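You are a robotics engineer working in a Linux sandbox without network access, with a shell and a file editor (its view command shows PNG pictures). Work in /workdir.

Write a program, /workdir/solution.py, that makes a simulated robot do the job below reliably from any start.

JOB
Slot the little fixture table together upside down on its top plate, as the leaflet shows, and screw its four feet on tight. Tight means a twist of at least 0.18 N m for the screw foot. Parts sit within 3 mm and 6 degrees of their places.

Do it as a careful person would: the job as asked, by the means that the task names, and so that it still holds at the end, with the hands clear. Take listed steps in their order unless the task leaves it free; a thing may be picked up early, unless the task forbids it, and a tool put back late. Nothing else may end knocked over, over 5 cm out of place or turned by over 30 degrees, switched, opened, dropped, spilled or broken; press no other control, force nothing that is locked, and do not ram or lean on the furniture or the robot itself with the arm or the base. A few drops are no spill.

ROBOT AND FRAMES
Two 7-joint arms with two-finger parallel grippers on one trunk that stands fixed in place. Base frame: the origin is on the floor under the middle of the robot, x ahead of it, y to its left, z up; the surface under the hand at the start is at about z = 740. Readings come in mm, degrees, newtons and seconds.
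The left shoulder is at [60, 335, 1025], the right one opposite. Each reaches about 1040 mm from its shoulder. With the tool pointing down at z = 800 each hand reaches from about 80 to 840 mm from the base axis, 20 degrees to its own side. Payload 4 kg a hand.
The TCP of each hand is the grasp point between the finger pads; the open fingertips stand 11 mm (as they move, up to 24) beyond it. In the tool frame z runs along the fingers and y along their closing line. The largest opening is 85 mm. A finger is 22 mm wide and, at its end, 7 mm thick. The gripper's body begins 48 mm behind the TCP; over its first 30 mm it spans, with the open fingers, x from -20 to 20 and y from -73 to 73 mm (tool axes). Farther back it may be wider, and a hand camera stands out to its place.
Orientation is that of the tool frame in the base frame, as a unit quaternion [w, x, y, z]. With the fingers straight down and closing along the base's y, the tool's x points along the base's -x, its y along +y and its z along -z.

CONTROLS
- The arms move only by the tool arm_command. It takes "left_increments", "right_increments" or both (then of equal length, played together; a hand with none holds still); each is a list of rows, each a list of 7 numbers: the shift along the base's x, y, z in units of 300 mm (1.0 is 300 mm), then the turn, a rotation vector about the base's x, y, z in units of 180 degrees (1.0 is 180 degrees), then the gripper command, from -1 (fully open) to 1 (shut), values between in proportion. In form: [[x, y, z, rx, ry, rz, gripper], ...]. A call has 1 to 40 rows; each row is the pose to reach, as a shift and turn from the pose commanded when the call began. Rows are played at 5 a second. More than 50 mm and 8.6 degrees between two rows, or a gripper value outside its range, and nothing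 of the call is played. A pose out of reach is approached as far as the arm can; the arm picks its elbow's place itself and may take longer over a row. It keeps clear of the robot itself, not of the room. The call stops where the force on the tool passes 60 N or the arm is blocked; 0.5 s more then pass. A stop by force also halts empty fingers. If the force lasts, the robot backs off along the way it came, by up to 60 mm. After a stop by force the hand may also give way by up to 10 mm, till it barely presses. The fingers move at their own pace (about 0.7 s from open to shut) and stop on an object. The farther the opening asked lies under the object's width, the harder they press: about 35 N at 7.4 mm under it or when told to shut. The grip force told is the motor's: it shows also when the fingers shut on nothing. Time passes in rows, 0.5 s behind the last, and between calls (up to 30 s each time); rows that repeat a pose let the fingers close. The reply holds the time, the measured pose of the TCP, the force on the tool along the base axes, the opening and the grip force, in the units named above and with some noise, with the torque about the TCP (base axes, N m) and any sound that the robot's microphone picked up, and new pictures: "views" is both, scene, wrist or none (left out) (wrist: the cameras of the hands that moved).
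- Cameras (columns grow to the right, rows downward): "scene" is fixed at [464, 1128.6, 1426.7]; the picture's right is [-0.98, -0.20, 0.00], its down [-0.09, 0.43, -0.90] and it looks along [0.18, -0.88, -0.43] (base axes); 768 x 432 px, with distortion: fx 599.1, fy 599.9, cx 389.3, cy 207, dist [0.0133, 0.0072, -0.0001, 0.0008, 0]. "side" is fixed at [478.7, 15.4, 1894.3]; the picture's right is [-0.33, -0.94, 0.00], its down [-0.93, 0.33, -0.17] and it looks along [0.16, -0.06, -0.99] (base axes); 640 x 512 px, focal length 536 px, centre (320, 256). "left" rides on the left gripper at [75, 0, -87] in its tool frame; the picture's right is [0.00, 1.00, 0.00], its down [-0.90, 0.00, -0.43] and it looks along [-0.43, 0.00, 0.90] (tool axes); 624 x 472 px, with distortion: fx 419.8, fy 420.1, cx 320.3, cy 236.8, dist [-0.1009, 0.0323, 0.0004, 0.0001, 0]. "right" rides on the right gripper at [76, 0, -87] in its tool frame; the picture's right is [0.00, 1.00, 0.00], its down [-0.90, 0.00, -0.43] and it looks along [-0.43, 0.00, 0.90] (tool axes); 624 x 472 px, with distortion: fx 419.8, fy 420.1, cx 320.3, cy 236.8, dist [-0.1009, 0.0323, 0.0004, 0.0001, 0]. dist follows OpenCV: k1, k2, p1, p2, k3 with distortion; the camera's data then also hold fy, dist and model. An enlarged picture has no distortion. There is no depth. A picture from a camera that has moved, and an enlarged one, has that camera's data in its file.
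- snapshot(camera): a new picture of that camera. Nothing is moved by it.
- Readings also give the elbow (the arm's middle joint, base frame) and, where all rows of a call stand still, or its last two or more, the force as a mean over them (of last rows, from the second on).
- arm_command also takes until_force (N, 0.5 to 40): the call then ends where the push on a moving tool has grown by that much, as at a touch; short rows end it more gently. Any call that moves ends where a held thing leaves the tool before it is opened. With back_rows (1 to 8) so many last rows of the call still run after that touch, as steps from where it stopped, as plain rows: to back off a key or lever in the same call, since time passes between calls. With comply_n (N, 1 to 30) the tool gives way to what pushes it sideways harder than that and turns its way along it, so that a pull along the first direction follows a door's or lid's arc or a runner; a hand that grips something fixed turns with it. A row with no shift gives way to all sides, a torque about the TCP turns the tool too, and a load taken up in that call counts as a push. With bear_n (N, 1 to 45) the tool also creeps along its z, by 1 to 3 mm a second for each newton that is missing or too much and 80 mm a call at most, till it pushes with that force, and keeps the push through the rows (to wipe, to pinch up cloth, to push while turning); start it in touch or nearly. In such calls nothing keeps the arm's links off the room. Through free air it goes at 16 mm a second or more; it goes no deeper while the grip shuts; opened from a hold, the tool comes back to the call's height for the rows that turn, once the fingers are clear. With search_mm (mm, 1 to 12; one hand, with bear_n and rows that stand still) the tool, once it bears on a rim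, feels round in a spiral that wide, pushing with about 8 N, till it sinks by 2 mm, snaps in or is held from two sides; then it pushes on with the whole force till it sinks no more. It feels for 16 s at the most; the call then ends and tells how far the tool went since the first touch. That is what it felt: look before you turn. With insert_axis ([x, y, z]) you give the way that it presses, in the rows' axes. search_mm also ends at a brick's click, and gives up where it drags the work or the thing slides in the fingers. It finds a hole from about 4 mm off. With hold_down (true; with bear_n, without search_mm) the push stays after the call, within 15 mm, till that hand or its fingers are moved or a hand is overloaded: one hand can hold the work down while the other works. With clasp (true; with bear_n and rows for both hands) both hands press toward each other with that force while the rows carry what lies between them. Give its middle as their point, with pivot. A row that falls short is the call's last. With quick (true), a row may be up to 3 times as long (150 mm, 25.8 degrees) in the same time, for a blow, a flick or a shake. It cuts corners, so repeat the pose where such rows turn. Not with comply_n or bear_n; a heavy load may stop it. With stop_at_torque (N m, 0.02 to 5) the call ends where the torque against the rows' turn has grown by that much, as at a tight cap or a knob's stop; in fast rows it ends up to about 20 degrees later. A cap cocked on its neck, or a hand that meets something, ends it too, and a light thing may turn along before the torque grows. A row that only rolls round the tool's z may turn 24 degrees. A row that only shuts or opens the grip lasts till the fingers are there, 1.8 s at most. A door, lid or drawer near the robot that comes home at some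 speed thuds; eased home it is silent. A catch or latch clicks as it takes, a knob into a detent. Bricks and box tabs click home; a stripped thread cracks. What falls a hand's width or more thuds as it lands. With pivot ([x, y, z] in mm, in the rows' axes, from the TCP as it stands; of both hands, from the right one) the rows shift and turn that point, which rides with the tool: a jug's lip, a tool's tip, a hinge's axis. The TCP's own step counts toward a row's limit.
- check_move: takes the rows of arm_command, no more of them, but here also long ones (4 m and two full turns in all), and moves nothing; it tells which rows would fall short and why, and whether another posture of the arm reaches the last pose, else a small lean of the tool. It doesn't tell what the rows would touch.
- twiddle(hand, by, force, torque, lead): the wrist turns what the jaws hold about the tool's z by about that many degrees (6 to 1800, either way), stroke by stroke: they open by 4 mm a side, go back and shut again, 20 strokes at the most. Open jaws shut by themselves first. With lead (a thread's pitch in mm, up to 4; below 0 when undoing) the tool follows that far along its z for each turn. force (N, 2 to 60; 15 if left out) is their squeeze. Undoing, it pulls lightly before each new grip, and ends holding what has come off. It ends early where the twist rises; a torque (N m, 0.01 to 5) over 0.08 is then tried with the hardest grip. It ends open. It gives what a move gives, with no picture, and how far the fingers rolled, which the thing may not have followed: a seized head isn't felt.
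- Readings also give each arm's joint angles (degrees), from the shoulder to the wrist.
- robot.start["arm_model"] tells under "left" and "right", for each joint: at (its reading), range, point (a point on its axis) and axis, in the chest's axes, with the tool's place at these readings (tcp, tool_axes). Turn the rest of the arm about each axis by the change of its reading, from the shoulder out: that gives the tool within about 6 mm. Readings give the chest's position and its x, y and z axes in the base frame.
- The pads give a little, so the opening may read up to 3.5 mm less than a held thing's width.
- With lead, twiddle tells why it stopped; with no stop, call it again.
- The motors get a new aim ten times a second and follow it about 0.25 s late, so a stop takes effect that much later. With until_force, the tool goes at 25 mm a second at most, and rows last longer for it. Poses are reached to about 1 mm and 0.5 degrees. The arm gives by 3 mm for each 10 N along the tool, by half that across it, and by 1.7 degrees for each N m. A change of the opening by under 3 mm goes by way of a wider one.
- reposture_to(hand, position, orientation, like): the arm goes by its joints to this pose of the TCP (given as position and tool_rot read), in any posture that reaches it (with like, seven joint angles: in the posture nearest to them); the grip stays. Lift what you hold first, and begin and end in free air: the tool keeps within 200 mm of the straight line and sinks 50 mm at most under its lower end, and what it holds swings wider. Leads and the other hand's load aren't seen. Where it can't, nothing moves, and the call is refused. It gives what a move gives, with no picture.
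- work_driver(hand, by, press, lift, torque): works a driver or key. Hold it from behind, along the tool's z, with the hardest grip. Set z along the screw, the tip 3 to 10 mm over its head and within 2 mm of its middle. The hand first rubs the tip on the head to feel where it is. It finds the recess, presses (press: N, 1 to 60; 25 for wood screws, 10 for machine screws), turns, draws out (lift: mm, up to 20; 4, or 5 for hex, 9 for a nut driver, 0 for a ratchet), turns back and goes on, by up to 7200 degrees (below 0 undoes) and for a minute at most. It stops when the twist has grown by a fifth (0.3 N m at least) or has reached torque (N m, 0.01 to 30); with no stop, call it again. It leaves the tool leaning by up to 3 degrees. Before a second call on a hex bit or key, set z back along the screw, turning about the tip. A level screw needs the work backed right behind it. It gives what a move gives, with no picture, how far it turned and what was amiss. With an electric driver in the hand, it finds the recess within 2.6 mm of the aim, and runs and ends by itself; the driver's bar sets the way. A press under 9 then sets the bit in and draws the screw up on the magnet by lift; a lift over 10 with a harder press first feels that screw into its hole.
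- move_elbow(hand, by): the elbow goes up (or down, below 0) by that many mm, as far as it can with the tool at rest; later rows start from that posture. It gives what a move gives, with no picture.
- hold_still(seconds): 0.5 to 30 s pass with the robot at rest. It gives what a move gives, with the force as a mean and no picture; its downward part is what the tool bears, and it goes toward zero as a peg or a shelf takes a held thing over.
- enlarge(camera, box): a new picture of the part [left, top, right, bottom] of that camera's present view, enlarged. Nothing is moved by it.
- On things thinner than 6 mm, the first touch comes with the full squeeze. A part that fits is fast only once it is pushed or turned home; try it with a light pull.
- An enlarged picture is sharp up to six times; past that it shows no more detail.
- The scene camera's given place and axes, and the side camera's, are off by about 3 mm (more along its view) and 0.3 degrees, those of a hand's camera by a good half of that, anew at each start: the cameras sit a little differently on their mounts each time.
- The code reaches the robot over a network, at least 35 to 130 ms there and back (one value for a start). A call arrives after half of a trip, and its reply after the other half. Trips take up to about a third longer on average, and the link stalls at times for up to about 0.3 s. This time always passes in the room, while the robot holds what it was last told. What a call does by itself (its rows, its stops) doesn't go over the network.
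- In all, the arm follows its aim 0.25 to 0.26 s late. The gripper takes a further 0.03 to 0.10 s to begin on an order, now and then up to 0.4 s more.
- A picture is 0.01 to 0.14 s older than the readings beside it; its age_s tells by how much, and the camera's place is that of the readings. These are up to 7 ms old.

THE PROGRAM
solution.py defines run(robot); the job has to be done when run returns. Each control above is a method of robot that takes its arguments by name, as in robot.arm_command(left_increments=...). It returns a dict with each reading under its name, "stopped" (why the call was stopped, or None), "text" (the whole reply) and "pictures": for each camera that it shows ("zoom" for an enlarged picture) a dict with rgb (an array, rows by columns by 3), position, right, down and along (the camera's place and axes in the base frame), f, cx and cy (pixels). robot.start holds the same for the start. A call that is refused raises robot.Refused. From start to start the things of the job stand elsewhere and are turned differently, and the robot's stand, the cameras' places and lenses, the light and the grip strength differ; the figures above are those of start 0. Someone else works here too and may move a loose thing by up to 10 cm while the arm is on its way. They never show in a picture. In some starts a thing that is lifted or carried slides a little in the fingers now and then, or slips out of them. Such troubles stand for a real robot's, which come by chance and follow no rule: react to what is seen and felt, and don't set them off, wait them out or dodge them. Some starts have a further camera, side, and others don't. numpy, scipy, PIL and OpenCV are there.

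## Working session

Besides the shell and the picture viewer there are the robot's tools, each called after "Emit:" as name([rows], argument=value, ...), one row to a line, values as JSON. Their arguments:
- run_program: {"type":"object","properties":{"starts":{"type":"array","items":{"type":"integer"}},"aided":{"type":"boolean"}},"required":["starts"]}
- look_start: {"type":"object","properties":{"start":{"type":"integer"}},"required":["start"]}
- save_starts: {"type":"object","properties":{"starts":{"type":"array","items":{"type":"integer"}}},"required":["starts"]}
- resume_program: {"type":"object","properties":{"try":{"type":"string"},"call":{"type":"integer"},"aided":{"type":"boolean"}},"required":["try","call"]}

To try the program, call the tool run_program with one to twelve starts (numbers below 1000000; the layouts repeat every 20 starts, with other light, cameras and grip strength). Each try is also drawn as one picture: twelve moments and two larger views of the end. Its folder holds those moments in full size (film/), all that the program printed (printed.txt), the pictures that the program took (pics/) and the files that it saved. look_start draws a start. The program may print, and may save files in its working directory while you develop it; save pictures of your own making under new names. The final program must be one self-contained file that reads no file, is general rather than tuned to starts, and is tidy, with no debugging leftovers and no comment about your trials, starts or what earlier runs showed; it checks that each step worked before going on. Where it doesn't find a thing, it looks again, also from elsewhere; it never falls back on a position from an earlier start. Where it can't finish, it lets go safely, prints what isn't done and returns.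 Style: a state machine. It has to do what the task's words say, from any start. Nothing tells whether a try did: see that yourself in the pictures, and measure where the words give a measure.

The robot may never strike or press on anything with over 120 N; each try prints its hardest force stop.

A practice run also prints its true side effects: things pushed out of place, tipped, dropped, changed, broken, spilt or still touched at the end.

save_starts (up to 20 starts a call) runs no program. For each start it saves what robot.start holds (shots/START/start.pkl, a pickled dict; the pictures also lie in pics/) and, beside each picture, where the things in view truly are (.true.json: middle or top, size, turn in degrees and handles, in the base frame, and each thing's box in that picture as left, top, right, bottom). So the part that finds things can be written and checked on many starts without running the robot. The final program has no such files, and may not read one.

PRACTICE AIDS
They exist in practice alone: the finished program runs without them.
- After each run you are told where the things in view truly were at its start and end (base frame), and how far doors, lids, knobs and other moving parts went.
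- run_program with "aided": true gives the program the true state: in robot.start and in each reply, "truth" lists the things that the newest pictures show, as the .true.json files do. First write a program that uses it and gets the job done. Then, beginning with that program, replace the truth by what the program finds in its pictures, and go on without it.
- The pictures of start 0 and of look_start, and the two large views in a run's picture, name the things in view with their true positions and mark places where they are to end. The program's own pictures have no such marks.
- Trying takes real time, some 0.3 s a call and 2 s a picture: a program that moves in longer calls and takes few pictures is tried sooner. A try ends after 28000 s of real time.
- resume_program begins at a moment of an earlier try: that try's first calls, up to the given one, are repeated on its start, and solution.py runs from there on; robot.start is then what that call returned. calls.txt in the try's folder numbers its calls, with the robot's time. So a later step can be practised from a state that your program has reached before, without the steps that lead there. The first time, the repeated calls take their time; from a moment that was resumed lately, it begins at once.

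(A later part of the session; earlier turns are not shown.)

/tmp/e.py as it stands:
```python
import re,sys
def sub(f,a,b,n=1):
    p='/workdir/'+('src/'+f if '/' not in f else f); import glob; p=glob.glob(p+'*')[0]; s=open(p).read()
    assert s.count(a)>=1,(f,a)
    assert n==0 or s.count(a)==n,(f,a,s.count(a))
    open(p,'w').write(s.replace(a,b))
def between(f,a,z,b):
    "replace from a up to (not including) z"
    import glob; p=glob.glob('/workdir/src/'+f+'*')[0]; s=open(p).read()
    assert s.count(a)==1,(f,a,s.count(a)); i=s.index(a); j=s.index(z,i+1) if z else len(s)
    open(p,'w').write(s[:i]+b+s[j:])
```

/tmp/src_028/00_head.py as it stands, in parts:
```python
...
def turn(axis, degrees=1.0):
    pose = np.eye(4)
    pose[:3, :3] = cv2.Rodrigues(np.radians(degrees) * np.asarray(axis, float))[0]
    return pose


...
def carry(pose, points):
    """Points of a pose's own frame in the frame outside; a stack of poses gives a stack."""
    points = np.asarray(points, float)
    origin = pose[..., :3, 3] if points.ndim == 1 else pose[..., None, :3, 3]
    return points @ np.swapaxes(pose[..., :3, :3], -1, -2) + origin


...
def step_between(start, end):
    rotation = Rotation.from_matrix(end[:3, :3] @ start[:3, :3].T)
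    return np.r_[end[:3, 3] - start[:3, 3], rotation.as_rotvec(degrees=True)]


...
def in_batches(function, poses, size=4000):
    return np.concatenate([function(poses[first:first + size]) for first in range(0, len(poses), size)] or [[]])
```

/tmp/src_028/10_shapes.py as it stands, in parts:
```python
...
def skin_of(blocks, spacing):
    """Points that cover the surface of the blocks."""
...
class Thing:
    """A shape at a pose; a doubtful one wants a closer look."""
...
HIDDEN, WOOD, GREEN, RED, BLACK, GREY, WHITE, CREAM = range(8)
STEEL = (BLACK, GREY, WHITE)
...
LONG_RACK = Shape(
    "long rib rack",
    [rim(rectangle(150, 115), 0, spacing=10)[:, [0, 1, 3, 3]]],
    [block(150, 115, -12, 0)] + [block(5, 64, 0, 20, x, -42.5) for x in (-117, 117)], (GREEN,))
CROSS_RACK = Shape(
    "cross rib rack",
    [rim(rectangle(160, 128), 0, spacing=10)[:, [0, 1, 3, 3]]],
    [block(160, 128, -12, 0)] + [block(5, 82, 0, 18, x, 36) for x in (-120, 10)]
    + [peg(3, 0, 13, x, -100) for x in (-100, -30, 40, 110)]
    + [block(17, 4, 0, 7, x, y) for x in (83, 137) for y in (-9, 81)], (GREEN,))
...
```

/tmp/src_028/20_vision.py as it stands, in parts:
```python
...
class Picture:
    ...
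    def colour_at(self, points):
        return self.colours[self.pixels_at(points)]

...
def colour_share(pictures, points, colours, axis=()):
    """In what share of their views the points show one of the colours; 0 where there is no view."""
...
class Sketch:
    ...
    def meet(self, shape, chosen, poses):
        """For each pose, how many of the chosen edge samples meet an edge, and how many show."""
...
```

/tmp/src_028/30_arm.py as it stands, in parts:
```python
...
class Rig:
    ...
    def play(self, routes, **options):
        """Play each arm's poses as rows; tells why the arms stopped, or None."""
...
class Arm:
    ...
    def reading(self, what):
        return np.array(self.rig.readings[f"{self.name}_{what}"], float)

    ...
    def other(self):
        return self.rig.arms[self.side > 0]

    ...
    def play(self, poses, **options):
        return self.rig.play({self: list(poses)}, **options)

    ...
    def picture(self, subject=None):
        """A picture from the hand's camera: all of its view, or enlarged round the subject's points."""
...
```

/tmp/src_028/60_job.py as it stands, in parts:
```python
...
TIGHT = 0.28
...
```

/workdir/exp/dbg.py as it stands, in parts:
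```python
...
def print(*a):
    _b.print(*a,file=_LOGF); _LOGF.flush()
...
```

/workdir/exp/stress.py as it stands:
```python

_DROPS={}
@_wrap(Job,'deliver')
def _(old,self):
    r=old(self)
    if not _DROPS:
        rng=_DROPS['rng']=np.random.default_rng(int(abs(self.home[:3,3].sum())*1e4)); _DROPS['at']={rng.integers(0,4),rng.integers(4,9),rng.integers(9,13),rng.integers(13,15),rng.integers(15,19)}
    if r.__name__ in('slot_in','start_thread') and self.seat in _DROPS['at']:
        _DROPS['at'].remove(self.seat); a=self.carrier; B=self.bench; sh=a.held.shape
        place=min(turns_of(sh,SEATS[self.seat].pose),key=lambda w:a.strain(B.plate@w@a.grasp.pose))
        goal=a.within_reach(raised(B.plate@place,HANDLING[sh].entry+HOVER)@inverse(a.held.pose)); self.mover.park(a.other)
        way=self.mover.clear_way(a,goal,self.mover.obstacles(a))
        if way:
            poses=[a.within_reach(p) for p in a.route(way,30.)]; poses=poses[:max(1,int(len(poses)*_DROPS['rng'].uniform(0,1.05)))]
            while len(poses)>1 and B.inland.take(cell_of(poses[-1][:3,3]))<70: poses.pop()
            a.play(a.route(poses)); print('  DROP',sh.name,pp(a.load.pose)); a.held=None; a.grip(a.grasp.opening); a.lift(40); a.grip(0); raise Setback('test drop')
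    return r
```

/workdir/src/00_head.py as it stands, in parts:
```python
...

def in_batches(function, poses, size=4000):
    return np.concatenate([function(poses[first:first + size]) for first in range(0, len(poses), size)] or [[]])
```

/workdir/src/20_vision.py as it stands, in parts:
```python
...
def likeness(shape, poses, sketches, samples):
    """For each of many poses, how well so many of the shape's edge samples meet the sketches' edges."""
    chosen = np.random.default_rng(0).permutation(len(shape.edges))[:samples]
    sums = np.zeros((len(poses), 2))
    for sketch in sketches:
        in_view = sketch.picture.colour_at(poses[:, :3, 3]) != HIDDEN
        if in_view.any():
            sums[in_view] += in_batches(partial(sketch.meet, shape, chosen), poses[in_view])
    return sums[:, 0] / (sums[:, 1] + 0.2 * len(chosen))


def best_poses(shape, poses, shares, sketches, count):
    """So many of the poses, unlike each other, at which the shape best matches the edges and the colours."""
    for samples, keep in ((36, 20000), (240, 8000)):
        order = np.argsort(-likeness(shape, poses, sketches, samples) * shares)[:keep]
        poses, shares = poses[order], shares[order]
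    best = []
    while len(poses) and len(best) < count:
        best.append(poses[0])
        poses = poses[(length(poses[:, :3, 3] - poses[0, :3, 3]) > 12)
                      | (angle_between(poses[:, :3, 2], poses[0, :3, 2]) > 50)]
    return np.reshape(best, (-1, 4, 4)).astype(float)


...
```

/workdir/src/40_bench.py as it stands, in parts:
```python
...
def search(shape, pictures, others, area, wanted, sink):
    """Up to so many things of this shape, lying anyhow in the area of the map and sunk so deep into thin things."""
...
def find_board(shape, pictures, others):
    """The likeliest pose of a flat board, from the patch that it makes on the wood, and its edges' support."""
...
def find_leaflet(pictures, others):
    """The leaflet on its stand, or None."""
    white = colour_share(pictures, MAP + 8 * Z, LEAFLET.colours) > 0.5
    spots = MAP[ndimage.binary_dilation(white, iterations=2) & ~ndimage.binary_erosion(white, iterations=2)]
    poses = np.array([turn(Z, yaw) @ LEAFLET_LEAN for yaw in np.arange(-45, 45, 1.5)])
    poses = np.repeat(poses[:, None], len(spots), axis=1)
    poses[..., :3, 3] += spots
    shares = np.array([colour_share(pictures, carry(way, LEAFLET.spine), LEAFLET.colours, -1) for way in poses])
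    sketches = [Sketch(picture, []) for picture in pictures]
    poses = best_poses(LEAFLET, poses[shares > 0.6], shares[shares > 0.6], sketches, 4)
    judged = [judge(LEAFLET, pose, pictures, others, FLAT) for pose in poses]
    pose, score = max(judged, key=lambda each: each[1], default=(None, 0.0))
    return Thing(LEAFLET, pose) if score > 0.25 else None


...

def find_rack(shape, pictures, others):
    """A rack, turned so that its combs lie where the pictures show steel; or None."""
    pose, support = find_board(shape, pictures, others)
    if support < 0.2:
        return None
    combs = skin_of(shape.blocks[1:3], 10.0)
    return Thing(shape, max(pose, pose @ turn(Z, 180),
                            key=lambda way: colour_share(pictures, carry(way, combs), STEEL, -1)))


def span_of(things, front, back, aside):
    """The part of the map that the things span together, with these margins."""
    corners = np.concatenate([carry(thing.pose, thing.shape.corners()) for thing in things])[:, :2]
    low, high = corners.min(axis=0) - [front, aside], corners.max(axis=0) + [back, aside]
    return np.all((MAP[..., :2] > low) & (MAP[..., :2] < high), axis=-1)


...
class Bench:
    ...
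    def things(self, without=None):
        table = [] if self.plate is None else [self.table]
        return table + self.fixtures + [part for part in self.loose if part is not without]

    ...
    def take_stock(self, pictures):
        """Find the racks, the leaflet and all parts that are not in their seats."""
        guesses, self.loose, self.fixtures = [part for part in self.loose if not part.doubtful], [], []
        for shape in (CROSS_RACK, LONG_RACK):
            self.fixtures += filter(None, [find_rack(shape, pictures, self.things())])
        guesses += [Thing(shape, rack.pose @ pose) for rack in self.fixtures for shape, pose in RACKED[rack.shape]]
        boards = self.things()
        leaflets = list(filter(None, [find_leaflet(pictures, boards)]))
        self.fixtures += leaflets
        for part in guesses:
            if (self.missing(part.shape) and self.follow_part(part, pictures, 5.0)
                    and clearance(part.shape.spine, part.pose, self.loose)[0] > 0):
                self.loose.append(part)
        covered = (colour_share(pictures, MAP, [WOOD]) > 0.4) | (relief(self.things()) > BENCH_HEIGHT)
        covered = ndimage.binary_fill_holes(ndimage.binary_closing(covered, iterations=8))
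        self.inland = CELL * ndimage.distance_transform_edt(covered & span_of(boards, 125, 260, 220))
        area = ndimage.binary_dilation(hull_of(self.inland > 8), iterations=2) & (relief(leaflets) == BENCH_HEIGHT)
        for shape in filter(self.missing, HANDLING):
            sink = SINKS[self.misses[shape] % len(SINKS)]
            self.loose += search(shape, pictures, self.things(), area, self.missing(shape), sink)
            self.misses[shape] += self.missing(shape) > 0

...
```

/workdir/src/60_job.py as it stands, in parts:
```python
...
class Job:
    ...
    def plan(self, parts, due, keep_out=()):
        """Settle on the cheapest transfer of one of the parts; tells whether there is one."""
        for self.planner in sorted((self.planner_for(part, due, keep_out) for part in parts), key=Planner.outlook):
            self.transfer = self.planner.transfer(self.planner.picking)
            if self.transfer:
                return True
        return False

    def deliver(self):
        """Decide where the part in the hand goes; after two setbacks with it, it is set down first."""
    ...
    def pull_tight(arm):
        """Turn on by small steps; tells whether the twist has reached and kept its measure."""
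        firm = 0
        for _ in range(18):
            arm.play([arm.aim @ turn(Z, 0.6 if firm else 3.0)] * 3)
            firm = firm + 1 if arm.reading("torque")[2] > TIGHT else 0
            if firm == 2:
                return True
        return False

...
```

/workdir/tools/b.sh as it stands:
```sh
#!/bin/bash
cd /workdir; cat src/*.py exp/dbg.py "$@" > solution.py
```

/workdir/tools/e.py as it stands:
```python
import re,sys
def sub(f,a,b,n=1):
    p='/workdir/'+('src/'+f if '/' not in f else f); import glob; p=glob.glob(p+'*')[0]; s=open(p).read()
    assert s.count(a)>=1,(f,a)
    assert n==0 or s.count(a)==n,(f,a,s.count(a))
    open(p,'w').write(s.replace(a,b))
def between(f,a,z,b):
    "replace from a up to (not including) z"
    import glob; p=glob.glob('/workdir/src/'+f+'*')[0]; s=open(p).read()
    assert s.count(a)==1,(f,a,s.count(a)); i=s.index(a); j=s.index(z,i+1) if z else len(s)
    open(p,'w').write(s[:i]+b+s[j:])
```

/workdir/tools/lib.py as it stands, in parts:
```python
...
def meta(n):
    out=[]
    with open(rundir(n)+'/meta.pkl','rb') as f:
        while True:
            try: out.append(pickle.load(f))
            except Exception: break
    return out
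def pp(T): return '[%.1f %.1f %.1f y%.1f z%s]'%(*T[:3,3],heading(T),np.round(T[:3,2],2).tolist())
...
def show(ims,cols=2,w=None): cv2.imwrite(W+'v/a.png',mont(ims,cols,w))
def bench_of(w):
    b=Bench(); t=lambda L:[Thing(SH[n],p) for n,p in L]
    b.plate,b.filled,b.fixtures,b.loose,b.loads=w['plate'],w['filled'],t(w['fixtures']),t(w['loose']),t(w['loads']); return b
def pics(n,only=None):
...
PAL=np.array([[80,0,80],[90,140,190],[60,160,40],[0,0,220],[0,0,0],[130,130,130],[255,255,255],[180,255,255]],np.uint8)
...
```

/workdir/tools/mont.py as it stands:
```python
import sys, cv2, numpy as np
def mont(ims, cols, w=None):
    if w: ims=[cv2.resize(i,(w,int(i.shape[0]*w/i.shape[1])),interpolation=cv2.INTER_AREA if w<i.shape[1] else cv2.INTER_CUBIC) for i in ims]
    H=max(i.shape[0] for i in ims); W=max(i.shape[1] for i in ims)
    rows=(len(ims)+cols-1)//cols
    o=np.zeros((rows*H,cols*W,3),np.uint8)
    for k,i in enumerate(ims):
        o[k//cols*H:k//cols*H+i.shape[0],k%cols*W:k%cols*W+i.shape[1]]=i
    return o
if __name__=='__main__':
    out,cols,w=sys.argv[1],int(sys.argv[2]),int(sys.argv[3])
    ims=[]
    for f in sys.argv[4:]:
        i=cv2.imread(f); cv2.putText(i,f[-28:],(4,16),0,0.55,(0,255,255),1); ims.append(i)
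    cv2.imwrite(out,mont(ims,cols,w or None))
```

View /workdir/runs/028_start57/film.png

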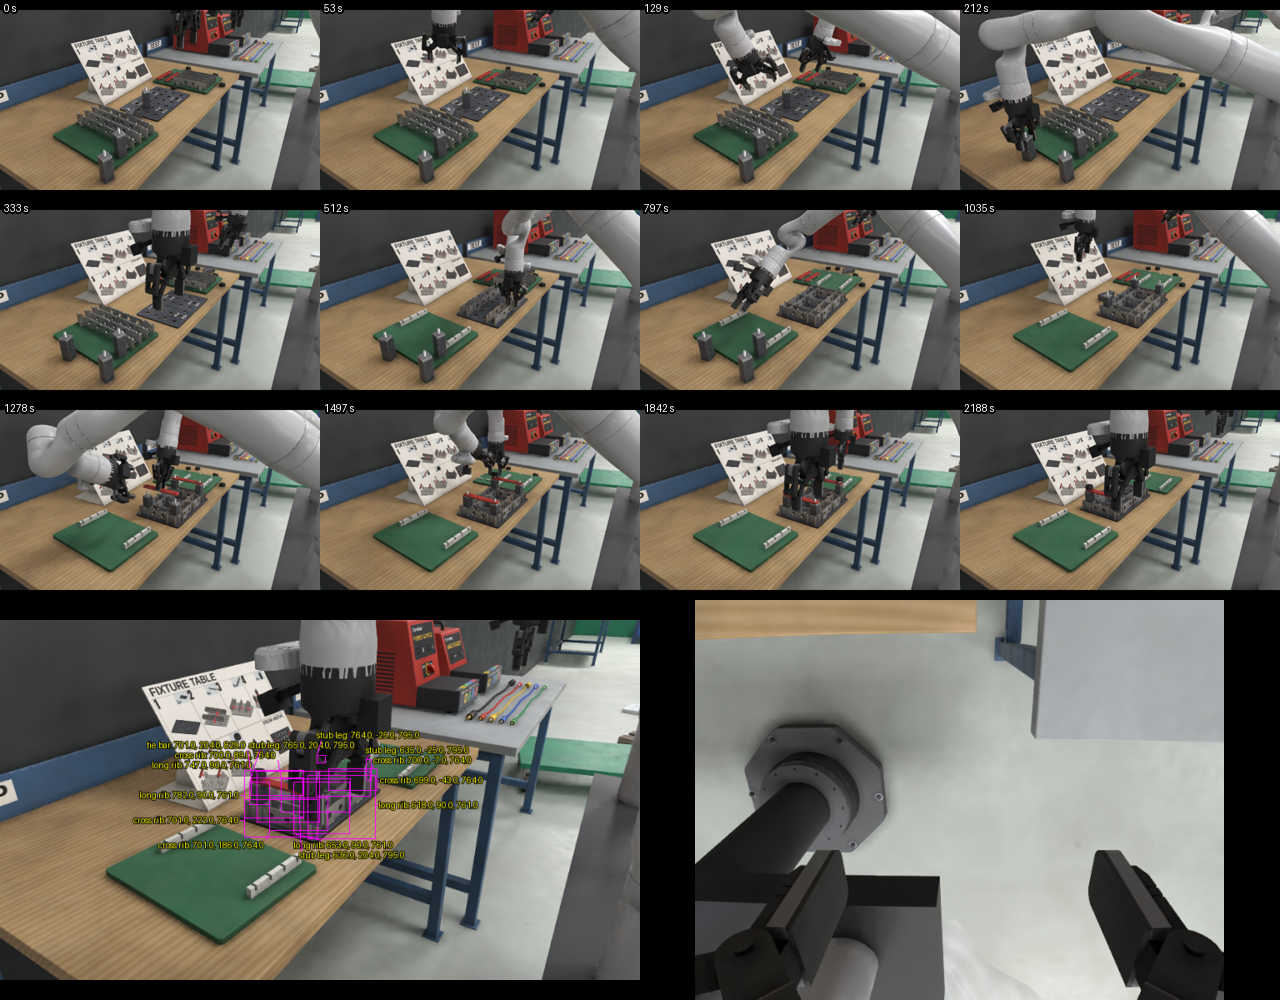

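```bash
cd /workdir; cat > tools/torq <<'E'
#!/usr/bin/env python3
"torq RUN: last twist of each foot, largest force"
import sys,glob,re,numpy as np
for d in sorted(glob.glob('/workdir/runs/%03d_*'%int(sys.argv[1]))):
    st=None; T=[]; F=(0,''); S=[]
    for l in open(d+'/log.txt'):
        if l.startswith('STATE'):
            st=l.split()[1]
            if st=='tighten': T.append([])
        m=re.search(r'F \[(.*?)\] Tz (\S+) w (\S+)',l)
        if m:
            F=max(F,(round(np.linalg.norm(list(map(float,m[1].split())))),st+' '+l.split()[0]))
            if st=='tighten' and float(m[3])<38: T[-1].append(float(m[2]))
        if st=='tighten' and 'seated' in l: S.append(l.split('[')[1].split()[2])
    print(d.split('start')[-1],[(t[-1],max(t),len(t)) if t else None for t in T],S,F)
E
chmod +x tools/torq; tools/torq 28; n=$(grep -n "Setback" runs/028_start66/log.txt | cut -d: -f1); sed -n "$((n-22)),$((n))p" runs/028_start66/log.txt | cut -c1-170;  grep -E "PLAN tie" runs/028_start66/log.txt | cut -c1-170
```

```text
39 [(0.32, 0.32, 29), (0.37, 0.42, 27), (0.44, 0.62, 30), (0.43, 0.43, 28)] ['0.5', '0.2', '-0.6', '0.7'] (19, 'push_back #1263')
43 [(0.41, 0.41, 26), (0.29, 0.29, 25), (0.3, 0.45, 26), (0.35, 0.35, 26)] ['0.3', '2.2', '-0.', '0.6'] (20, 'push_back #1298')
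47 [(0.3, 0.44, 25), (0.39, 0.43, 27), (0.3, 0.39, 27), (0.5, 0.5, 27)] ['0.3', '0.4', '-0.', '0.5'] (21, 'push_back #1108')
49 [(0.33, 0.35, 28), (0.35, 0.35, 28), (0.47, 0.47, 27), (0.46, 0.46, 31)] ['0.1', '1.2', '-0.1', '-0.1'] (20, 'push_back #1191')
54 [(0.31, 0.36, 25), (0.38, 0.38, 26), (0.38, 0.46, 27), (0.58, 0.58, 30)] ['0.7', '1.4', '0.6', '0.3'] (20, 'push_back #1231')
57 [(0.3, 0.3, 29), (0.31, 0.32, 26), (0.37, 0.37, 24), (0.31, 0.34, 28)] ['0.1', '1.', '-0.7', '-0.3'] (20, 'push_back #1474')
62 [(0.36, 0.36, 25), (0.34, 0.35, 26), (0.36, 0.48, 27), (0.47, 0.61, 32)] ['0.4', '0.8', '-0.6', '0.6'] (22, 'push_back #1107')
66 [(0.34, 0.34, 27), (0.34, 0.34, 25), (0.51, 0.51, 24), (0.31, 0.36, 28)] ['0.7', '-0.3', '-1.', '0.7'] (21, 'push_back #1222')
STATE set_down #700 seat 14 t919 real1165 cpu119 mem502
   #702 r t921 n=8 [792.2  -5.5 852. ] F [-1  0 -1] Tz 0.04 w 24.6 J [ 17  69 -30  31  31  64  58] s32
   #704 r t923 n=7 [757.7  69.1 804.5] F [ 0  0 -3] Tz 0.01 w 24.6 J [ 24  73 -27  32  32  61  51] s27
   #705 r t926 until_=5 n=17 [757.5  70.9 769.3] F [-1  0  0] Tz -0.02 w 24.6 J [ 24  75 -26  33  32  57  50] s28 stopped in row 12 (right hand): touch
   #706 r t928 n=2 [758.   71.1 769.9] F [2 0 1] Tz -0.01 w 32.8 J [ 24  75 -26  33  32  57  50] s28
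   #707 r t929 n=5 [740.2  64.5 823.9] F [-1  0  1] Tz 0.02 w 32.8 J [ 24  68 -27  39  31  58  48] s26
   #708 r picture
  part tie bar True 0.92 0.92 [ 1.7  1.9  0.  -0.  -0.  -0. ]
STATE choose #708 seat 14 t929 real1174 cpu119 mem502
  PLAN tie bar [765.7 69.9 743.0 y90] left grasp [1.5 1.8 25.2 y179 t171>-154] c1.2 seat
STATE fetch #708 seat 14 t929 real1176 cpu121 mem502
   #710 r t934 n=11 [ 547.5 -253.8  951. ] F [0 0 0] Tz -0.01 w 32.8 J [-10  27 -25  94  11  53  22] s12
   #712 r t937 n=10 [ 401.5 -500.8 1000.5] F [0 1 0] Tz -0.01 w 32.8 J [-36  13 -11 100   2  66  24] s4
   #714 l t941 n=9 [623.3 240.6 931.6] F [0 0 0] Tz -0.02 w 32.8 J [ -9  41 -29  73  16  66  36] s21
   #716 l t944 n=9 [760.9  78.6 827.6] F [0 0 0] Tz -0.03 w 32.8 J [ 12  73 -31  24  24  80  67] s32
   #717 l picture
  part tie bar True 0.91 0.91 [ 0.2  0.2  0.   0.  -0.   0.1]
   #718 l t948 until_=4 n=15 [764.2  70.9 771.7] F [-1 -1  1] Tz 0.0 w 33.0 J [ 12  77 -30  24  24  75  67] s31 stopped in row 14 (left hand): touch
   #719 l t949 n=2 [764.6  71.2 771.8] F [0 0 1] Tz -0.02 w 33.0 J [ 12  77 -30  24  24  75  67] s33
   #720 l t950 n=2 [764.4  71.2 771.8] F [0 0 0] Tz -0.04 w 0.0 J [ 12  77 -30  24  24  75  67] s33
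   #721 l t952 n=2 [764.4  71.2 771.8] F [ 1  0 -1] Tz 0.0 w 32.6 J [ 12  77 -30  24  24  75  67] s33
   #722 l t953 n=5 [760.8  78.3 827.5] F [-1  0  0] Tz 0.03 w 32.6 J [ 12  73 -30  24  23  79  67] s30
Setback: the left hand has not got hold of the tie bar.
  PLAN tie bar [822.4 -185.3 762.0 y90] right grasp [-3.1 3.6 25.8 y2 t162>-26] c3.1 seat
  PLAN tie bar [876.5 -185.7 762.0 y90] right grasp [-1.5 7.6 24.1 y2 t161>-65] c13.6 rest [764.0 68.0 743.0 y90]
  PLAN tie bar [876.7 -185.4 762.0 y90] right grasp [-1.5 7.6 24.1 y2 t161>-65] c13.6 rest [764.0 68.0 743.0 y90]
  PLAN tie bar [765.7 69.9 743.0 y90] left grasp [1.5 1.8 25.2 y179 t171>-154] c1.2 seat
  PLAN tie bar [741.6 119.3 743.0 y98] left grasp [3.1 -1.8 26.0 y1 t164>166] c1.6 seat
```

```bash
cd /workdir; grep -h -o -i -E "(sound|heard|microphone|click|crack|thud)[^;]*" runs/028_*/log.txt | cut -c1-70 | sort | uniq -c | sort -rn | head; for s in 39 62; do n=$(grep -n -E "Tz 0.6[0-9]* w 3" runs/028_start$s/log.txt | head -1| cut -d: -f1); sed -n "$((n-6)),$((n+4))p" runs/028_start$s/log.txt | cut -c1-200; echo; done
```

```text
      2 heard: thud stopped in row 9 (right hand): the held thing left the too
   #1143 r t1717 n=3 [ 557.6 -174.8  860.4] F [-2 -1  2] Tz 0.35 w 33.5 J [14 39 -5 87  4 54 41] s4
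   #1144 r t1718 n=3 [ 557.6 -174.8  860.4] F [ 1  0 -1] Tz 0.12 w 33.5 J [14 39 -5 87  3 54 40] s3
   #1145 r t1720 n=3 [ 557.6 -175.   860.4] F [-1  2 -1] Tz 0.36 w 33.5 J [14 39 -4 87  3 54 38] s3
   #1146 r t1721 n=3 [ 557.6 -175.   860.4] F [0 1 0] Tz 0.26 w 33.5 J [15 39 -4 87  3 54 37] s3
   #1147 r t1722 n=3 [ 557.6 -174.8  860.4] F [-3 -2  0] Tz 0.38 w 33.5 J [15 39 -3 86  2 54 35] s2
   #1148 r t1723 n=3 [ 557.5 -174.8  860.4] F [0 0 0] Tz 0.27 w 33.5 J [15 39 -3 87  2 54 34] s2
   #1149 r t1724 n=3 [ 557.5 -174.8  860.4] F [0 0 2] Tz 0.62 w 33.5 J [16 39 -2 87  1 54 32] s2
   #1150 r t1725 n=3 [ 557.5 -174.8  860.4] F [0 0 0] Tz 0.44 w 33.5 J [16 39 -2 87  1 54 32] s2
   #1151 r t1727 n=2 [ 557.5 -174.8  860.4] F [0 0 0] Tz -0.02 w 52.2 J [16 39 -2 87  1 54 31] s2
   #1152 r t1728 n=6 [ 557.8 -175.1  910.7] F [-1 -1  0] Tz 0.04 w 52.2 J [16 35 -2 83  1 61 31] s2
   #1153 l picture

   #1084 r t1718 n=3 [557.3  54.7 860.5] F [1 0 0] Tz 0.12 w 32.8 J [39 52  4 59 -4 69 33] s-2
   #1085 r t1719 n=3 [557.4  54.8 860.5] F [ 0  0 -1] Tz 0.26 w 32.8 J [40 52  5 58 -4 69 30] s-2
   #1086 r t1720 n=3 [557.4  54.9 860.5] F [0 0 0] Tz 0.38 w 32.8 J [40 52  5 58 -5 69 28] s-3
   #1087 r t1722 n=3 [557.4  54.9 860.5] F [1 1 0] Tz 0.26 w 32.8 J [40 52  5 58 -5 69 27] s-2
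   #1088 r t1723 n=3 [557.4  55.  860.5] F [0 0 0] Tz 0.39 w 32.8 J [40 52  6 58 -5 69 25] s-2
   #1089 r t1724 n=3 [557.5  55.  860.5] F [ 3  0 -1] Tz 0.27 w 32.8 J [40 52  6 58 -5 69 24] s-3
   #1090 r t1725 n=3 [557.5  55.  860.5] F [0 0 1] Tz 0.61 w 33.6 J [40 52  7 58 -6 69 22] s-4
   #1091 r t1727 n=3 [557.6  55.1 860.5] F [1 1 0] Tz 0.47 w 33.6 J [40 52  7 58 -6 69 21] s-4
   #1092 r t1728 n=2 [557.6  55.  860.5] F [ 0 -1  0] Tz 0.01 w 52.0 J [40 52  7 58 -6 69 20] s-4
   #1093 r t1730 n=6 [557.6  54.3 911.3] F [-1 -1  0] Tz 0.04 w 52.0 J [40 50  7 54 -6 76 20] s-4
   #1094 l picture
```

```bash
cd /workdir; for s in 66 47 54 39 62 49 43 57; do grep STATE runs/028_start$s/log.txt | awk '{m=$NF; if(m!=p) printf "%s:%s ", q, substr(m,4); p=m; q=$2}'; echo; done; free -m; nproc; cat /sys/fs/cgroup/memory.max 2>/dev/null; sed -n 140,270p src/30_arm.py
```

```text
:101 survey:502 
:101 survey:493 
:101 survey:823 
:101 survey:508 survey:597 survey:638 
:101 survey:543 
:101 survey:558 
:101 survey:898 
:101 survey:579 
               total        used        free      shared  buff/cache   available
Mem:            3984         417        3305          13         538        3566
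Swap:              0           0           0
2
        return pose @ tool

    def posture(self, poses):
        """About how the arm stands at these poses: shoulder to wrist, the wrist's bend and its roll."""
        span = poses[..., :3, 3] - WRIST_TO_TCP * poses[..., :3, 2] - self.shoulder
        stretch = np.clip(length(span), 200, UPPER_ARM + FOREARM - 1)[..., None]
        ahead = (UPPER_ARM ** 2 - FOREARM ** 2 + stretch ** 2) / (2 * stretch)
        out = unit(np.cross(Z, span))
        elbow_way = 0.96 * np.cross(unit(span), out) + 0.28 * self.side * out
        forearm = (stretch - ahead) * unit(span) - np.sqrt(UPPER_ARM ** 2 - ahead ** 2) * elbow_way
        x, y, z = np.moveaxis(np.einsum("...i,...ij->...j", forearm, poses[..., :3, :3]), -1, 0)
        return length(span), np.degrees(np.arctan2(np.hypot(x, y), z)), -np.degrees(np.arctan2(y, x))

    def strain(self, poses):
        """How awkward each pose is for the arm; infinite where it is out of reach."""
        stretch, bend, roll = self.posture(poses)
        wrist = poses[..., :2, 3] - WRIST_TO_TCP * poses[..., :2, 2]
        excesses = ((stretch - 705) / 20, (440 - stretch) / 60, (430 - length(wrist)) / 15,
                    (-self.side * wrist[..., 1] - 60) / 15, (48 - bend) / 8, (bend - 100) / 8,
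                    abs(roll) / 200, (abs(roll) - 95) / 20)
        reached = (stretch > 320) & (stretch < LONGEST_STRETCH) & (bend > 24) & (bend < 110) & (abs(roll) < 140)
        failures = sum((length(poses[..., :3, 3] - end[:3, 3]) < 70) * (poses[..., :3, 2] @ end[:3, 2] > 0.93)
                       for end in self.dead_ends)
        return np.where(reached, np.maximum(excesses, 0).sum(axis=0) + 15 * failures, np.inf)

    def within_reach(self, pose):
        """The pose, leaned about the TCP by as much as the arm needs to get there."""
        axis = unit(np.cross(pose[:3, 2], pose[:3, 3] - self.shoulder))
        for lean in range(60):
            leaned = nudged(pose, np.r_[0, 0, 0, lean * axis])
            stretch, bend, _ = self.posture(leaned)
            if stretch < LONGEST_STRETCH + 2 and bend < 114:
                break
        return leaned

    def route(self, stations, pace=45.0):
        """Rows' poses from the aim through the stations, rolling the way round that the wrist allows."""
        start, roll, poses = self.aim, self.roll, []
        for end in stations:
            swing = swing_between(start[:3, 2], end[:3, 2])
            twist = heading(inverse(turn(swing) @ start) @ end)
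            if abs(twist) > 20:
                wanted = self.posture(end)[2] - roll
                twist = wanted + wrapped(twist - wanted)
            step = np.r_[end[:3, 3] - start[:3, 3], swing]
            count = int(max(length(step[:3]) / pace, np.hypot(length(swing), twist) / min(7.5, pace))) + 1
            poses += [nudged(start, step * k / count) @ turn(Z, twist * k / count) for k in range(1, count + 1)]
            start, roll = end, self.posture(end)[2]
        return poses

    def rows(self, poses):
        grip = float(np.clip(1 - 2 * self.opening / WIDEST, -1, 1))
        return [[*(step_between(self.aim, pose) / ROW_UNITS).tolist(), grip] for pose in poses]

    def follow_aim(self, end, stopped):
        """Keep track of the commanded pose, from which the next rows count."""
        text = self.rig.readings["text"]
        if stopped and "row's line" in text:
            step, got = step_between(self.aim, end), step_between(self.aim, self.pose)
            self.aim = nudged(self.aim, step * (got @ step) / max(step @ step, 1e-9))
        elif stopped or "out of reach" in text:
            self.aim = self.pose
        else:
            self.aim = end

    def play(self, poses, **options):
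        return self.rig.play({self: list(poses)}, **options)

    def move(self, *stations, pace=45.0, **options):
        poses = self.route(stations, pace)
        return self.play(poses + poses[-1:], **options)

    def can_play(self, poses):
        reply = self.rig.robot.check_move(**{f"{self.name}_increments": self.rows(poses)})
        return "fall short" not in reply["text"]

    def raise_elbow(self):
        """Bring the elbow up again if it has drifted far to one side."""
        if not -24 < self.swivel < np.clip(self.joints[5], 28, 55):
            self.follow_aim(self.aim, self.rig.call("move_elbow", hand=self.name, by=300))

    def reposture(self, joints):
        pose = self.pose_at(joints)
        self.rig.call("reposture_to", hand=self.name, position=pose[:3, 3].tolist(), like=joints.tolist(),
                      orientation=np.roll(Rotation.from_matrix(pose[:3, :3]).as_quat(), 1).tolist())
        self.aim = self.pose
        self.check_load()

    def trim(self, share=1.0):
        """In free air, count what the hand hangs beside its aim as part of the aim."""
        self.aim = nudged(self.aim, share * step_between(self.aim, self.pose))

    def grip(self, opening):
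        self.opening = opening
        self.play([self.aim] * 2)

    def lift(self, height):
        self.move(self.within_reach(raised(self.aim, height)), pace=12)

    def let_go(self):
        """Open the hand and draw it back along its fingers."""
        self.held = None
        self.grip(self.grasp.opening)
        self.move(self.within_reach(self.aim @ BACKED_OFF), pace=15)
        self.trim()

    def sighting(self, target, distance, turns):
        """The tool's poses at which its camera looks at the target from the z of each turn."""
        poses = turns @ turn(Z, 180) @ DOWN @ CAMERA_SQUINT
        poses[..., :3, 3] = target + distance * turns[..., :3, 2] - poses[..., :3, :3] @ self.mount[:3, 3]
        return poses

    def picture(self, subject=None):
        """A picture from the hand's camera: all of its view, or enlarged round the subject's points."""
        size = np.array(self.lens["rgb"].shape[1::-1])
        middle, half = size / 2, size / 2
        if subject is not None:
            local = carry(inverse(self.pose @ self.mount), subject)
            pixels = local[:, :2] / np.maximum(local[:, 2:], 1) * self.lens["f"] + [self.lens["cx"], self.lens["cy"]]
            pixels = np.clip(pixels, 0, size)
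            half = half * np.clip(np.max(np.ptp(pixels, axis=0) / size), 0.18, 1.0)
            middle = np.clip((pixels.min(axis=0) + pixels.max(axis=0)) / 2, half, size - half)
        box = np.rint(np.r_[middle - half, middle + half]).astype(int).tolist()
        return Picture(self.rig.robot.enlarge(camera=self.name, box=box)["pictures"]["zoom"], self)
```

```bash
cd /workdir; python3 - <<'E'
exec(open('tools/e.py').read())
between('20','''    chosen = np.random.default_rng(0).permutation(len(shape.edges))[:samples]''','''

def best_poses''','''    def mean_met(batch):
        sums = np.zeros((len(batch), 2))
        for sketch in sketches:
            in_view = sketch.picture.colour_at(batch[:, :3, 3]) != HIDDEN
            if in_view.any():
                sums[in_view] += sketch.meet(shape, chosen, batch[in_view])
        return sums[:, 0] / (sums[:, 1] + 0.2 * len(chosen))

    chosen = np.random.default_rng(0).permutation(len(shape.edges))[:samples]
    return in_batches(mean_met, poses, 200000 // samples)
''')
sub('40','for yaw in np.arange(-45, 45, 1.5)])','for yaw in np.arange(-45, 45, 1.5)], np.float32)')
sub('00','def in_batches(function, poses, size=4000):','def in_batches(function, poses, size):')
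between('60','        firm = 0\n','        return False\n\n    # ------------------------------------------------------------ setbacks','''        twists = [0.0]
        while len(twists) < 30 and min(twists[-2:]) <= TIGHT:
            arm.play([arm.aim @ turn(Z, np.interp(twists[-1], TIGHT * np.array([0.5, 1, 1.2]), (3.0, 1.2, 0.7)))] * 3)
            twists.append(arm.reading("torque")[2])
''')
sub('60','''            twists.append(arm.reading("torque")[2])
        return False
''','''            twists.append(arm.reading("torque")[2])
        return min(twists[-2:]) > TIGHT
''')
E
grep -n "in_batches" src/*.py; grep SEARCH runs/028_start{54,43}/log.txt | cut -c1-170; cat > /tmp/p.py <<'E'
exec(open('/workdir/tools/lib.py').read())
import tracemalloc
r,s=28,43; M=meta((r,s)); end,d=[(n,d) for k,n,d in M if k=='state' and d['name']=='choose'][0]; del M
P=list(pics((r,s),range(end+1)).values()); B=bench_of(d['world']); B.loose=[]
tracemalloc.start()
for n in 'find_leaflet search find_rack'.split():
    def w(f,n):
        def g(*a):
            tracemalloc.reset_peak(); t=time.time(); r=f(*a); print(n,tracemalloc.get_traced_memory()[1]//1e6,'MB %.0fs'%(time.time()-t)); return r
        return g
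    globals()[n]=w(globals()[n],n)
B.take_stock(P); print(len(P))
E
OMP_NUM_THREADS=1 python3 /tmp/p.py
```

```text
src/00_head.py:84:def in_batches(function, poses, size):
src/15_hand.py:61:    return in_batches(least, np.reshape(poses, (-1, 4, 4)), 4)
src/20_vision.py:239:    return in_batches(mean_met, poses, 200000 // samples)
runs/028_start54/log.txt:  SEARCH long rib [664.5 203.6 778.7 y0] 0.83>0.83*1.00 [664.7 168.5 778.6 y0] 0.81>0.81*1.00 [664.6 133.5 778.7 y0] 0.80>0.80*1.00 [663.9 238.5 
runs/028_start54/log.txt:  SEARCH cross rib [634.5 -315.0 774.1 y0] 0.85>0.85*1.00 [634.3 -350.5 773.8 y-0] 0.67>0.74*1.00 [634.2 -385.3 775.1 y180 t1>93] 0.72>0.72*1.00 
runs/028_start54/log.txt:  SEARCH stub leg [522.9 334.9 792.0 y14] 0.84>0.84*1.00 [659.1 399.0 755.8 y-8 t91>110] 0.77>0.77*1.00 [603.5 20.1 785.6 y32] 0.70>0.73*1.00 [50
runs/028_start54/log.txt:  SEARCH tie bar [773.2 -385.4 761.1 y91 t23>-174] 0.79>0.79*1.00 [826.8 -385.2 762.7 y90 t3>-179] 0.73>0.73*1.00 | next
runs/028_start54/log.txt:  SEARCH screw foot [662.3 -267.2 753.9 y-9 t31>-90] 0.72>0.76*1.00 [757.0 -588.9 750.0 y115] 0.75>0.75*1.00 [749.6 -270.3 753.2 y-84 t22>-103] 0
runs/028_start54/log.txt:  SEARCH stub leg [659.5 399.2 754.8 y-171 t90>110] 0.74>0.74*0.98 | next (462 -100 0.41>0.42*1.00) (983 -713 0.37>0.40*1.00)
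runs/028_start54/log.txt:  SEARCH screw foot [662.3 -267.2 753.1 y-166 t34>-88] 0.72>0.72*1.00 [749.9 -270.2 752.8 y-9 t27>-89] 0.70>0.71*1.00 [500.8 -484.3 750.0 y70] 0.
runs/028_start43/log.txt:  SEARCH long rib [680.6 399.8 778.6 y-0 t1>95] 0.70>0.70*0.97 [680.5 329.6 778.1 y-0 t1>114] 0.65>0.68*1.00 [680.3 294.8 778.5 y-0] 0.75>0.75*0.
runs/028_start43/log.txt:  SEARCH cross rib [654.0 -152.7 774.5 y180 t8>89] 0.52>0.53*1.00 [669.2 -185.3 775.5 y180] 0.55>0.55*0.97 | next (669 -150 0.49>0.52*1.00) (634 
runs/028_start43/log.txt:  SEARCH stub leg [570.1 540.7 780.0 y27] 0.79>0.79*1.00 [849.6 248.4 754.7 y-120 t92>11] 0.73>0.73*1.00 [545.1 197.3 754.8 y42 t90>-98] 0.65>0.6
runs/028_start43/log.txt:  SEARCH tie bar [773.2 -185.6 762.1 y90 t15>-177] 0.80>0.80*1.00 [827.2 -185.8 761.5 y90 t22>-178] 0.61>0.77*1.00 | next (834 -189 0.60>0.62*1.0
runs/028_start43/log.txt:  SEARCH screw foot [831.8 -371.7 750.0 y-65] 0.71>0.81*1.00 [731.9 -413.1 750.0 y-140] 0.77>0.77*1.00 [672.0 -389.7 750.0 y78] 0.71>0.72*1.00 [5
runs/028_start43/log.txt:  SEARCH stub leg [848.2 248.1 754.8 y-80 t90>10] 0.68>0.68*1.00 [545.0 197.0 754.8 y172 t90>-98] 0.66>0.67*1.00 [684.0 201.6 785.8 y-4] 0.64>0.6
find_rack 30.0 MB 2s
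find_rack 25.0 MB 1s
find_leaflet 195.0 MB 15s
search 347.0 MB 162s
search 162.0 MB 32s
56
```

```bash
cd /workdir; cat > /tmp/p.py <<'E'
exec(open('/workdir/tools/lib.py').read())
ims=[]
for r,s in [(28,43),(28,54)]:
    M=meta((r,s)); end,d=[(n,d) for k,n,d in M if k=='state' and d['name']=='choose'][0]; del M
    P=list(pics((r,s),range(end+1)).values()); B=bench_of(d['world']); print([pp(t.pose) for t in B.fixtures],P[0].arm.wood,P[0].arm.other.wood)
    for Q in (P[:20],P):
        for sh in (CROSS_RACK,LONG_RACK):
            p,su=find_board(sh,Q,[B.table]); print(len(Q),sh.name,pp(p),su)
    for p in (P[1],P[7]): ims+=[p.rgb[:,:,::-1],PAL[p.colours]]
show(ims,4,312)
E
OMP_NUM_THREADS=1 python3 /tmp/p.py
```

```text
['[690.7 -221.5 752.0 y-0.1 z[0.0, 0.0, 1.0]]', '[681.2 388.7 752.0 y-0.1 z[-0.0, 0.0, 1.0]]', '[872.8 -12.1 744.0 y0.6 z[-0.87, -0.01, 0.5]]'] [99. 83. 61.] [124. 102.  74.]
20 cross rib rack [691.2 400.1 752.0 y0.0 z[0.0, 0.0, 1.0]] 0.4509463841066979
20 long rib rack [681.2 388.9 752.0 y-0.1 z[0.0, 0.0, 1.0]] 0.546005021810986
56 cross rib rack [690.7 -221.5 752.0 y-0.1 z[0.0, 0.0, 1.0]] 0.7942354807887787
56 long rib rack [681.2 388.8 752.0 y-0.1 z[-0.0, -0.0, 1.0]] 0.5725579632065277
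['[690.8 -421.6 752.0 y-0.0 z[-0.0, 0.0, 1.0]]', '[664.1 227.7 752.0 y0.0 z[-0.0, -0.0, 1.0]]', '[900.5 22.5 744.0 y-5.0 z[-0.86, 0.08, 0.5]]'] [127. 101.  71.] [127. 100.  70.]
20 cross rib rack [653.9 215.1 752.0 y0.3 z[0.0, -0.0, 1.0]] 0.37168276644416604
20 long rib rack [664.2 226.8 752.0 y0.4 z[0.0, -0.0, 1.0]] 0.6407785572079044
44 cross rib rack [690.8 -421.6 752.0 y-0.0 z[-0.0, 0.0, 1.0]] 0.7497310885074636
44 long rib rack [664.1 227.7 752.0 y0.0 z[-0.0, -0.0, 1.0]] 0.6355093125236362
```

View /workdir/v/a.png

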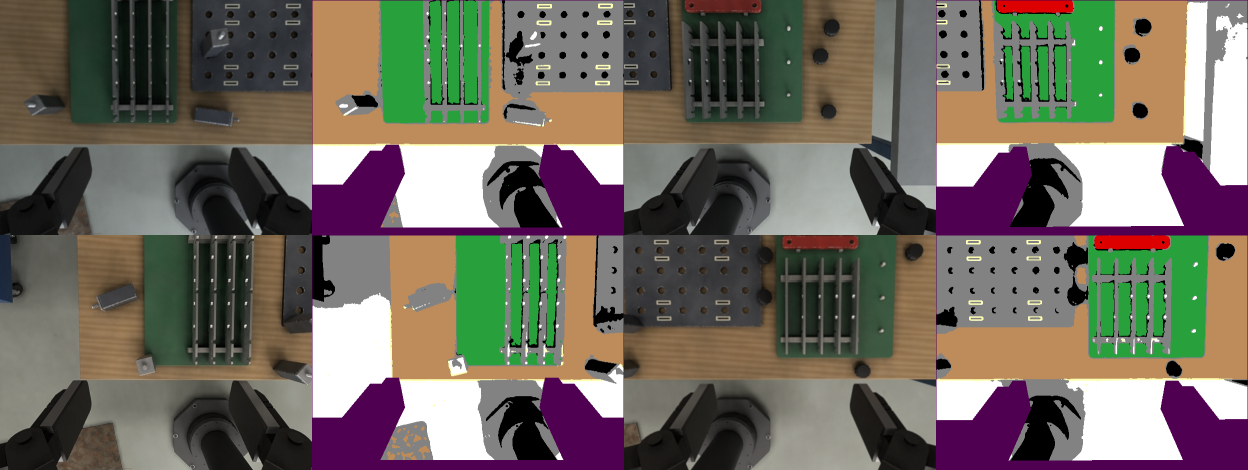

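```bash
cd /workdir; python3 - <<'E'
exec(open('tools/e.py').read())
between('40','def find_rack(shape','def span_of','''def find_racks(pictures, others):
    """The two racks, told apart by their sizes and turned so that their combs lie where the pictures show steel."""
    def board(shape, *taken):
        pose, support = find_board(shape, pictures, [*others, *taken])
        combs = skin_of(shape.blocks[1:3], 10.0)
        pose = max(pose, pose @ turn(Z, 180), key=lambda way: colour_share(pictures, carry(way, combs), STEEL, -1))
        return Thing(shape, pose), support

    first = board(CROSS_RACK)
    pairs = [(cross, board(LONG_RACK, cross[0])) for cross in (first, board(CROSS_RACK, first[0]))]
    return [rack for rack, support in max(pairs, key=lambda pair: pair[0][1] + pair[1][1]) if support > 0.2]


''')
sub('40','''        for shape in (CROSS_RACK, LONG_RACK):
            self.fixtures += filter(None, [find_rack(shape, pictures, self.things())])
''','''        self.fixtures += find_racks(pictures, self.things())
''')
E
cat > /tmp/p.py <<'E'
exec(open('/workdir/tools/lib.py').read())
import re
_fb=find_board
def find_board(*a):
    r=_fb(*a); S.append('%.2f'%r[1]); return r
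for d in sorted(glob.glob(W+'runs/02[2478]_start*'))[int(sys.argv[1])::2]:
    r,s=map(int,re.findall(r'(\d+)_start(\d+)',d)[0]); M=meta((r,s)); c=[(n,d) for k,n,d in M if k=='state' and d['name']=='choose']
    if not c: continue
    end,d=c[0]; P=list(pics((r,s),range(min(end,110)+1)).values())[:20]; B=bench_of(d['world']); S=[]
    R=find_racks(P,[B.table]); print(r,s,*S,[step_between(a.pose,b.pose)[[0,1,5]].round().tolist() for a,b in zip(R,B.fixtures)],flush=True)
E
export OMP_NUM_THREADS=1; python3 /tmp/p.py 0 > /tmp/o0 2>&1 & python3 /tmp/p.py 1 > /tmp/o1 2>&1; wait; cat /tmp/o0 /tmp/o1 | sed 's/-0\.0/0/g;s/\.0\b//g'
```

```text
22 14 0.86 0.32 0.57 0.46 [[1, 0, 0], [0, 2, 0]]
22 16 0.80 0.56 0.71 0.51 [[0, 0, 0], [0, 0, 0]]
22 2 0.78 0.50 0.65 0.34 [[0, 0, 0], [1, 0, 0]]
22 4 0.67 0.23 0.51 0.32 [[0, 0, 0], [0, 0, 0]]
22 8 0.64 0.42 0.52 0.45 [[2, 2, 0], [1, -1, -1]]
24 24 0.82 0.42 0.61 0.32 [[0, 0, 0], [0, 0, 0]]
24 29 0.80 0.53 0.70 0.42 [[0, 0, 0], [-1, 0, 0]]
24 38 0.85 0.29 0.65 0.56 [[0, 0, 0], [0, 0, 0]]
24 46 0.54 0.36 0.56 0.43 [[-1, -1, 0], [-1, -1, 0]]
27 19 0.58 0.43 0.60 0.40 [[-1, 3, 0], [3, -2, 0]]
27 34 0.76 0.42 0.55 0.49 [[2, 1, 0], [0, 0, 0]]
27 9 0.57 0.39 0.62 0.42 [[1, 2, 0], [-1, 0, 0]]
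28 43 0.44 0.62 0.42 0.50 [[-1, 0, 0], [0, 0, 0]]
28 49 0.82 0.43 0.73 0.36 [[-1, -1, 0], [0, 1, 0]]
28 57 0.78 0.35 0.64 0.44 [[-2, 1, 0], [0, 0, 0]]
28 66 0.71 0.35 0.57 0.56 [[-2, 1, 0], [-1, 1, 0]]
22 15 0.33 0.81 0.32 0.68 [[0, 0, 0], [0, 0, 0]]
22 18 0.74 0.31 0.57 0.50 [[0, 0, 0], [2, 1, 0]]
22 25 0.74 0.39 0.63 0.42 [[3, 0, 0], [0, 0, 0]]
22 51 0.76 0.36 0.62 0.49 [[0, 0, 0], [0, 0, 0]]
24 22 0.64 0.35 0.46 0.44 [[-2, -1, 0], [2, 0, 0]]
24 27 0.64 0.45 0.57 0.45 [[-1, 0, 0], [-1, 3, 0]]
24 34 0.75 0.41 0.56 0.50 [[2, 1, 0], [0, 0, 0]]
24 41 0.87 0.39 0.66 0.58 [[0, 0, 0], [0, 0, 0]]
27 13 0.66 0.34 0.52 0.54 [[-1, 0, 0], [0, -1, 0]]
27 27 0.65 0.47 0.61 0.47 [[-1, 0, 0], [-1, 2, 0]]
27 46 0.79 0.39 0.59 0.60 [[0, 0, 0], [0, -1, 0]]
28 39 0.69 0.41 0.54 0.41 [[2, 0, 0], [0, 0, 0]]
28 47 0.83 0.34 0.70 0.50 [[0, 0, 0], [-1, 0, 0]]
28 54 0.35 0.75 0.48 0.59 [[0, 0, 0], [-1, 1, 0]]
28 62 0.78 0.41 0.65 0.52 [[1, 0, 0], [0, 0, 0]]
```

```bash
cd /workdir; tools/b.sh; tools/mocks 0:0 0:10; cat src/*.py exp/dbg.py exp/stress.py > solution.py; rm -rf /tmp/src_029; cp -r src /tmp/src_029; df -h /workdir | tail -1
```

```text
0:10 filled 19 setbacks 0 t 1051.1999999999994 real 38 cpu 38 elbows 9
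   PLAN screw foot [672 -557 749 y-131 t180>47] right grasp [0 0 -16 y-120] c0 MEET [600 -140 950 y-171 t80>78]
0:0 filled 19 setbacks 0 t 1076.3999999999992 real 41 cpu 41 elbows 5
/dev/vda        252G  8.3G   73G  11% /
```

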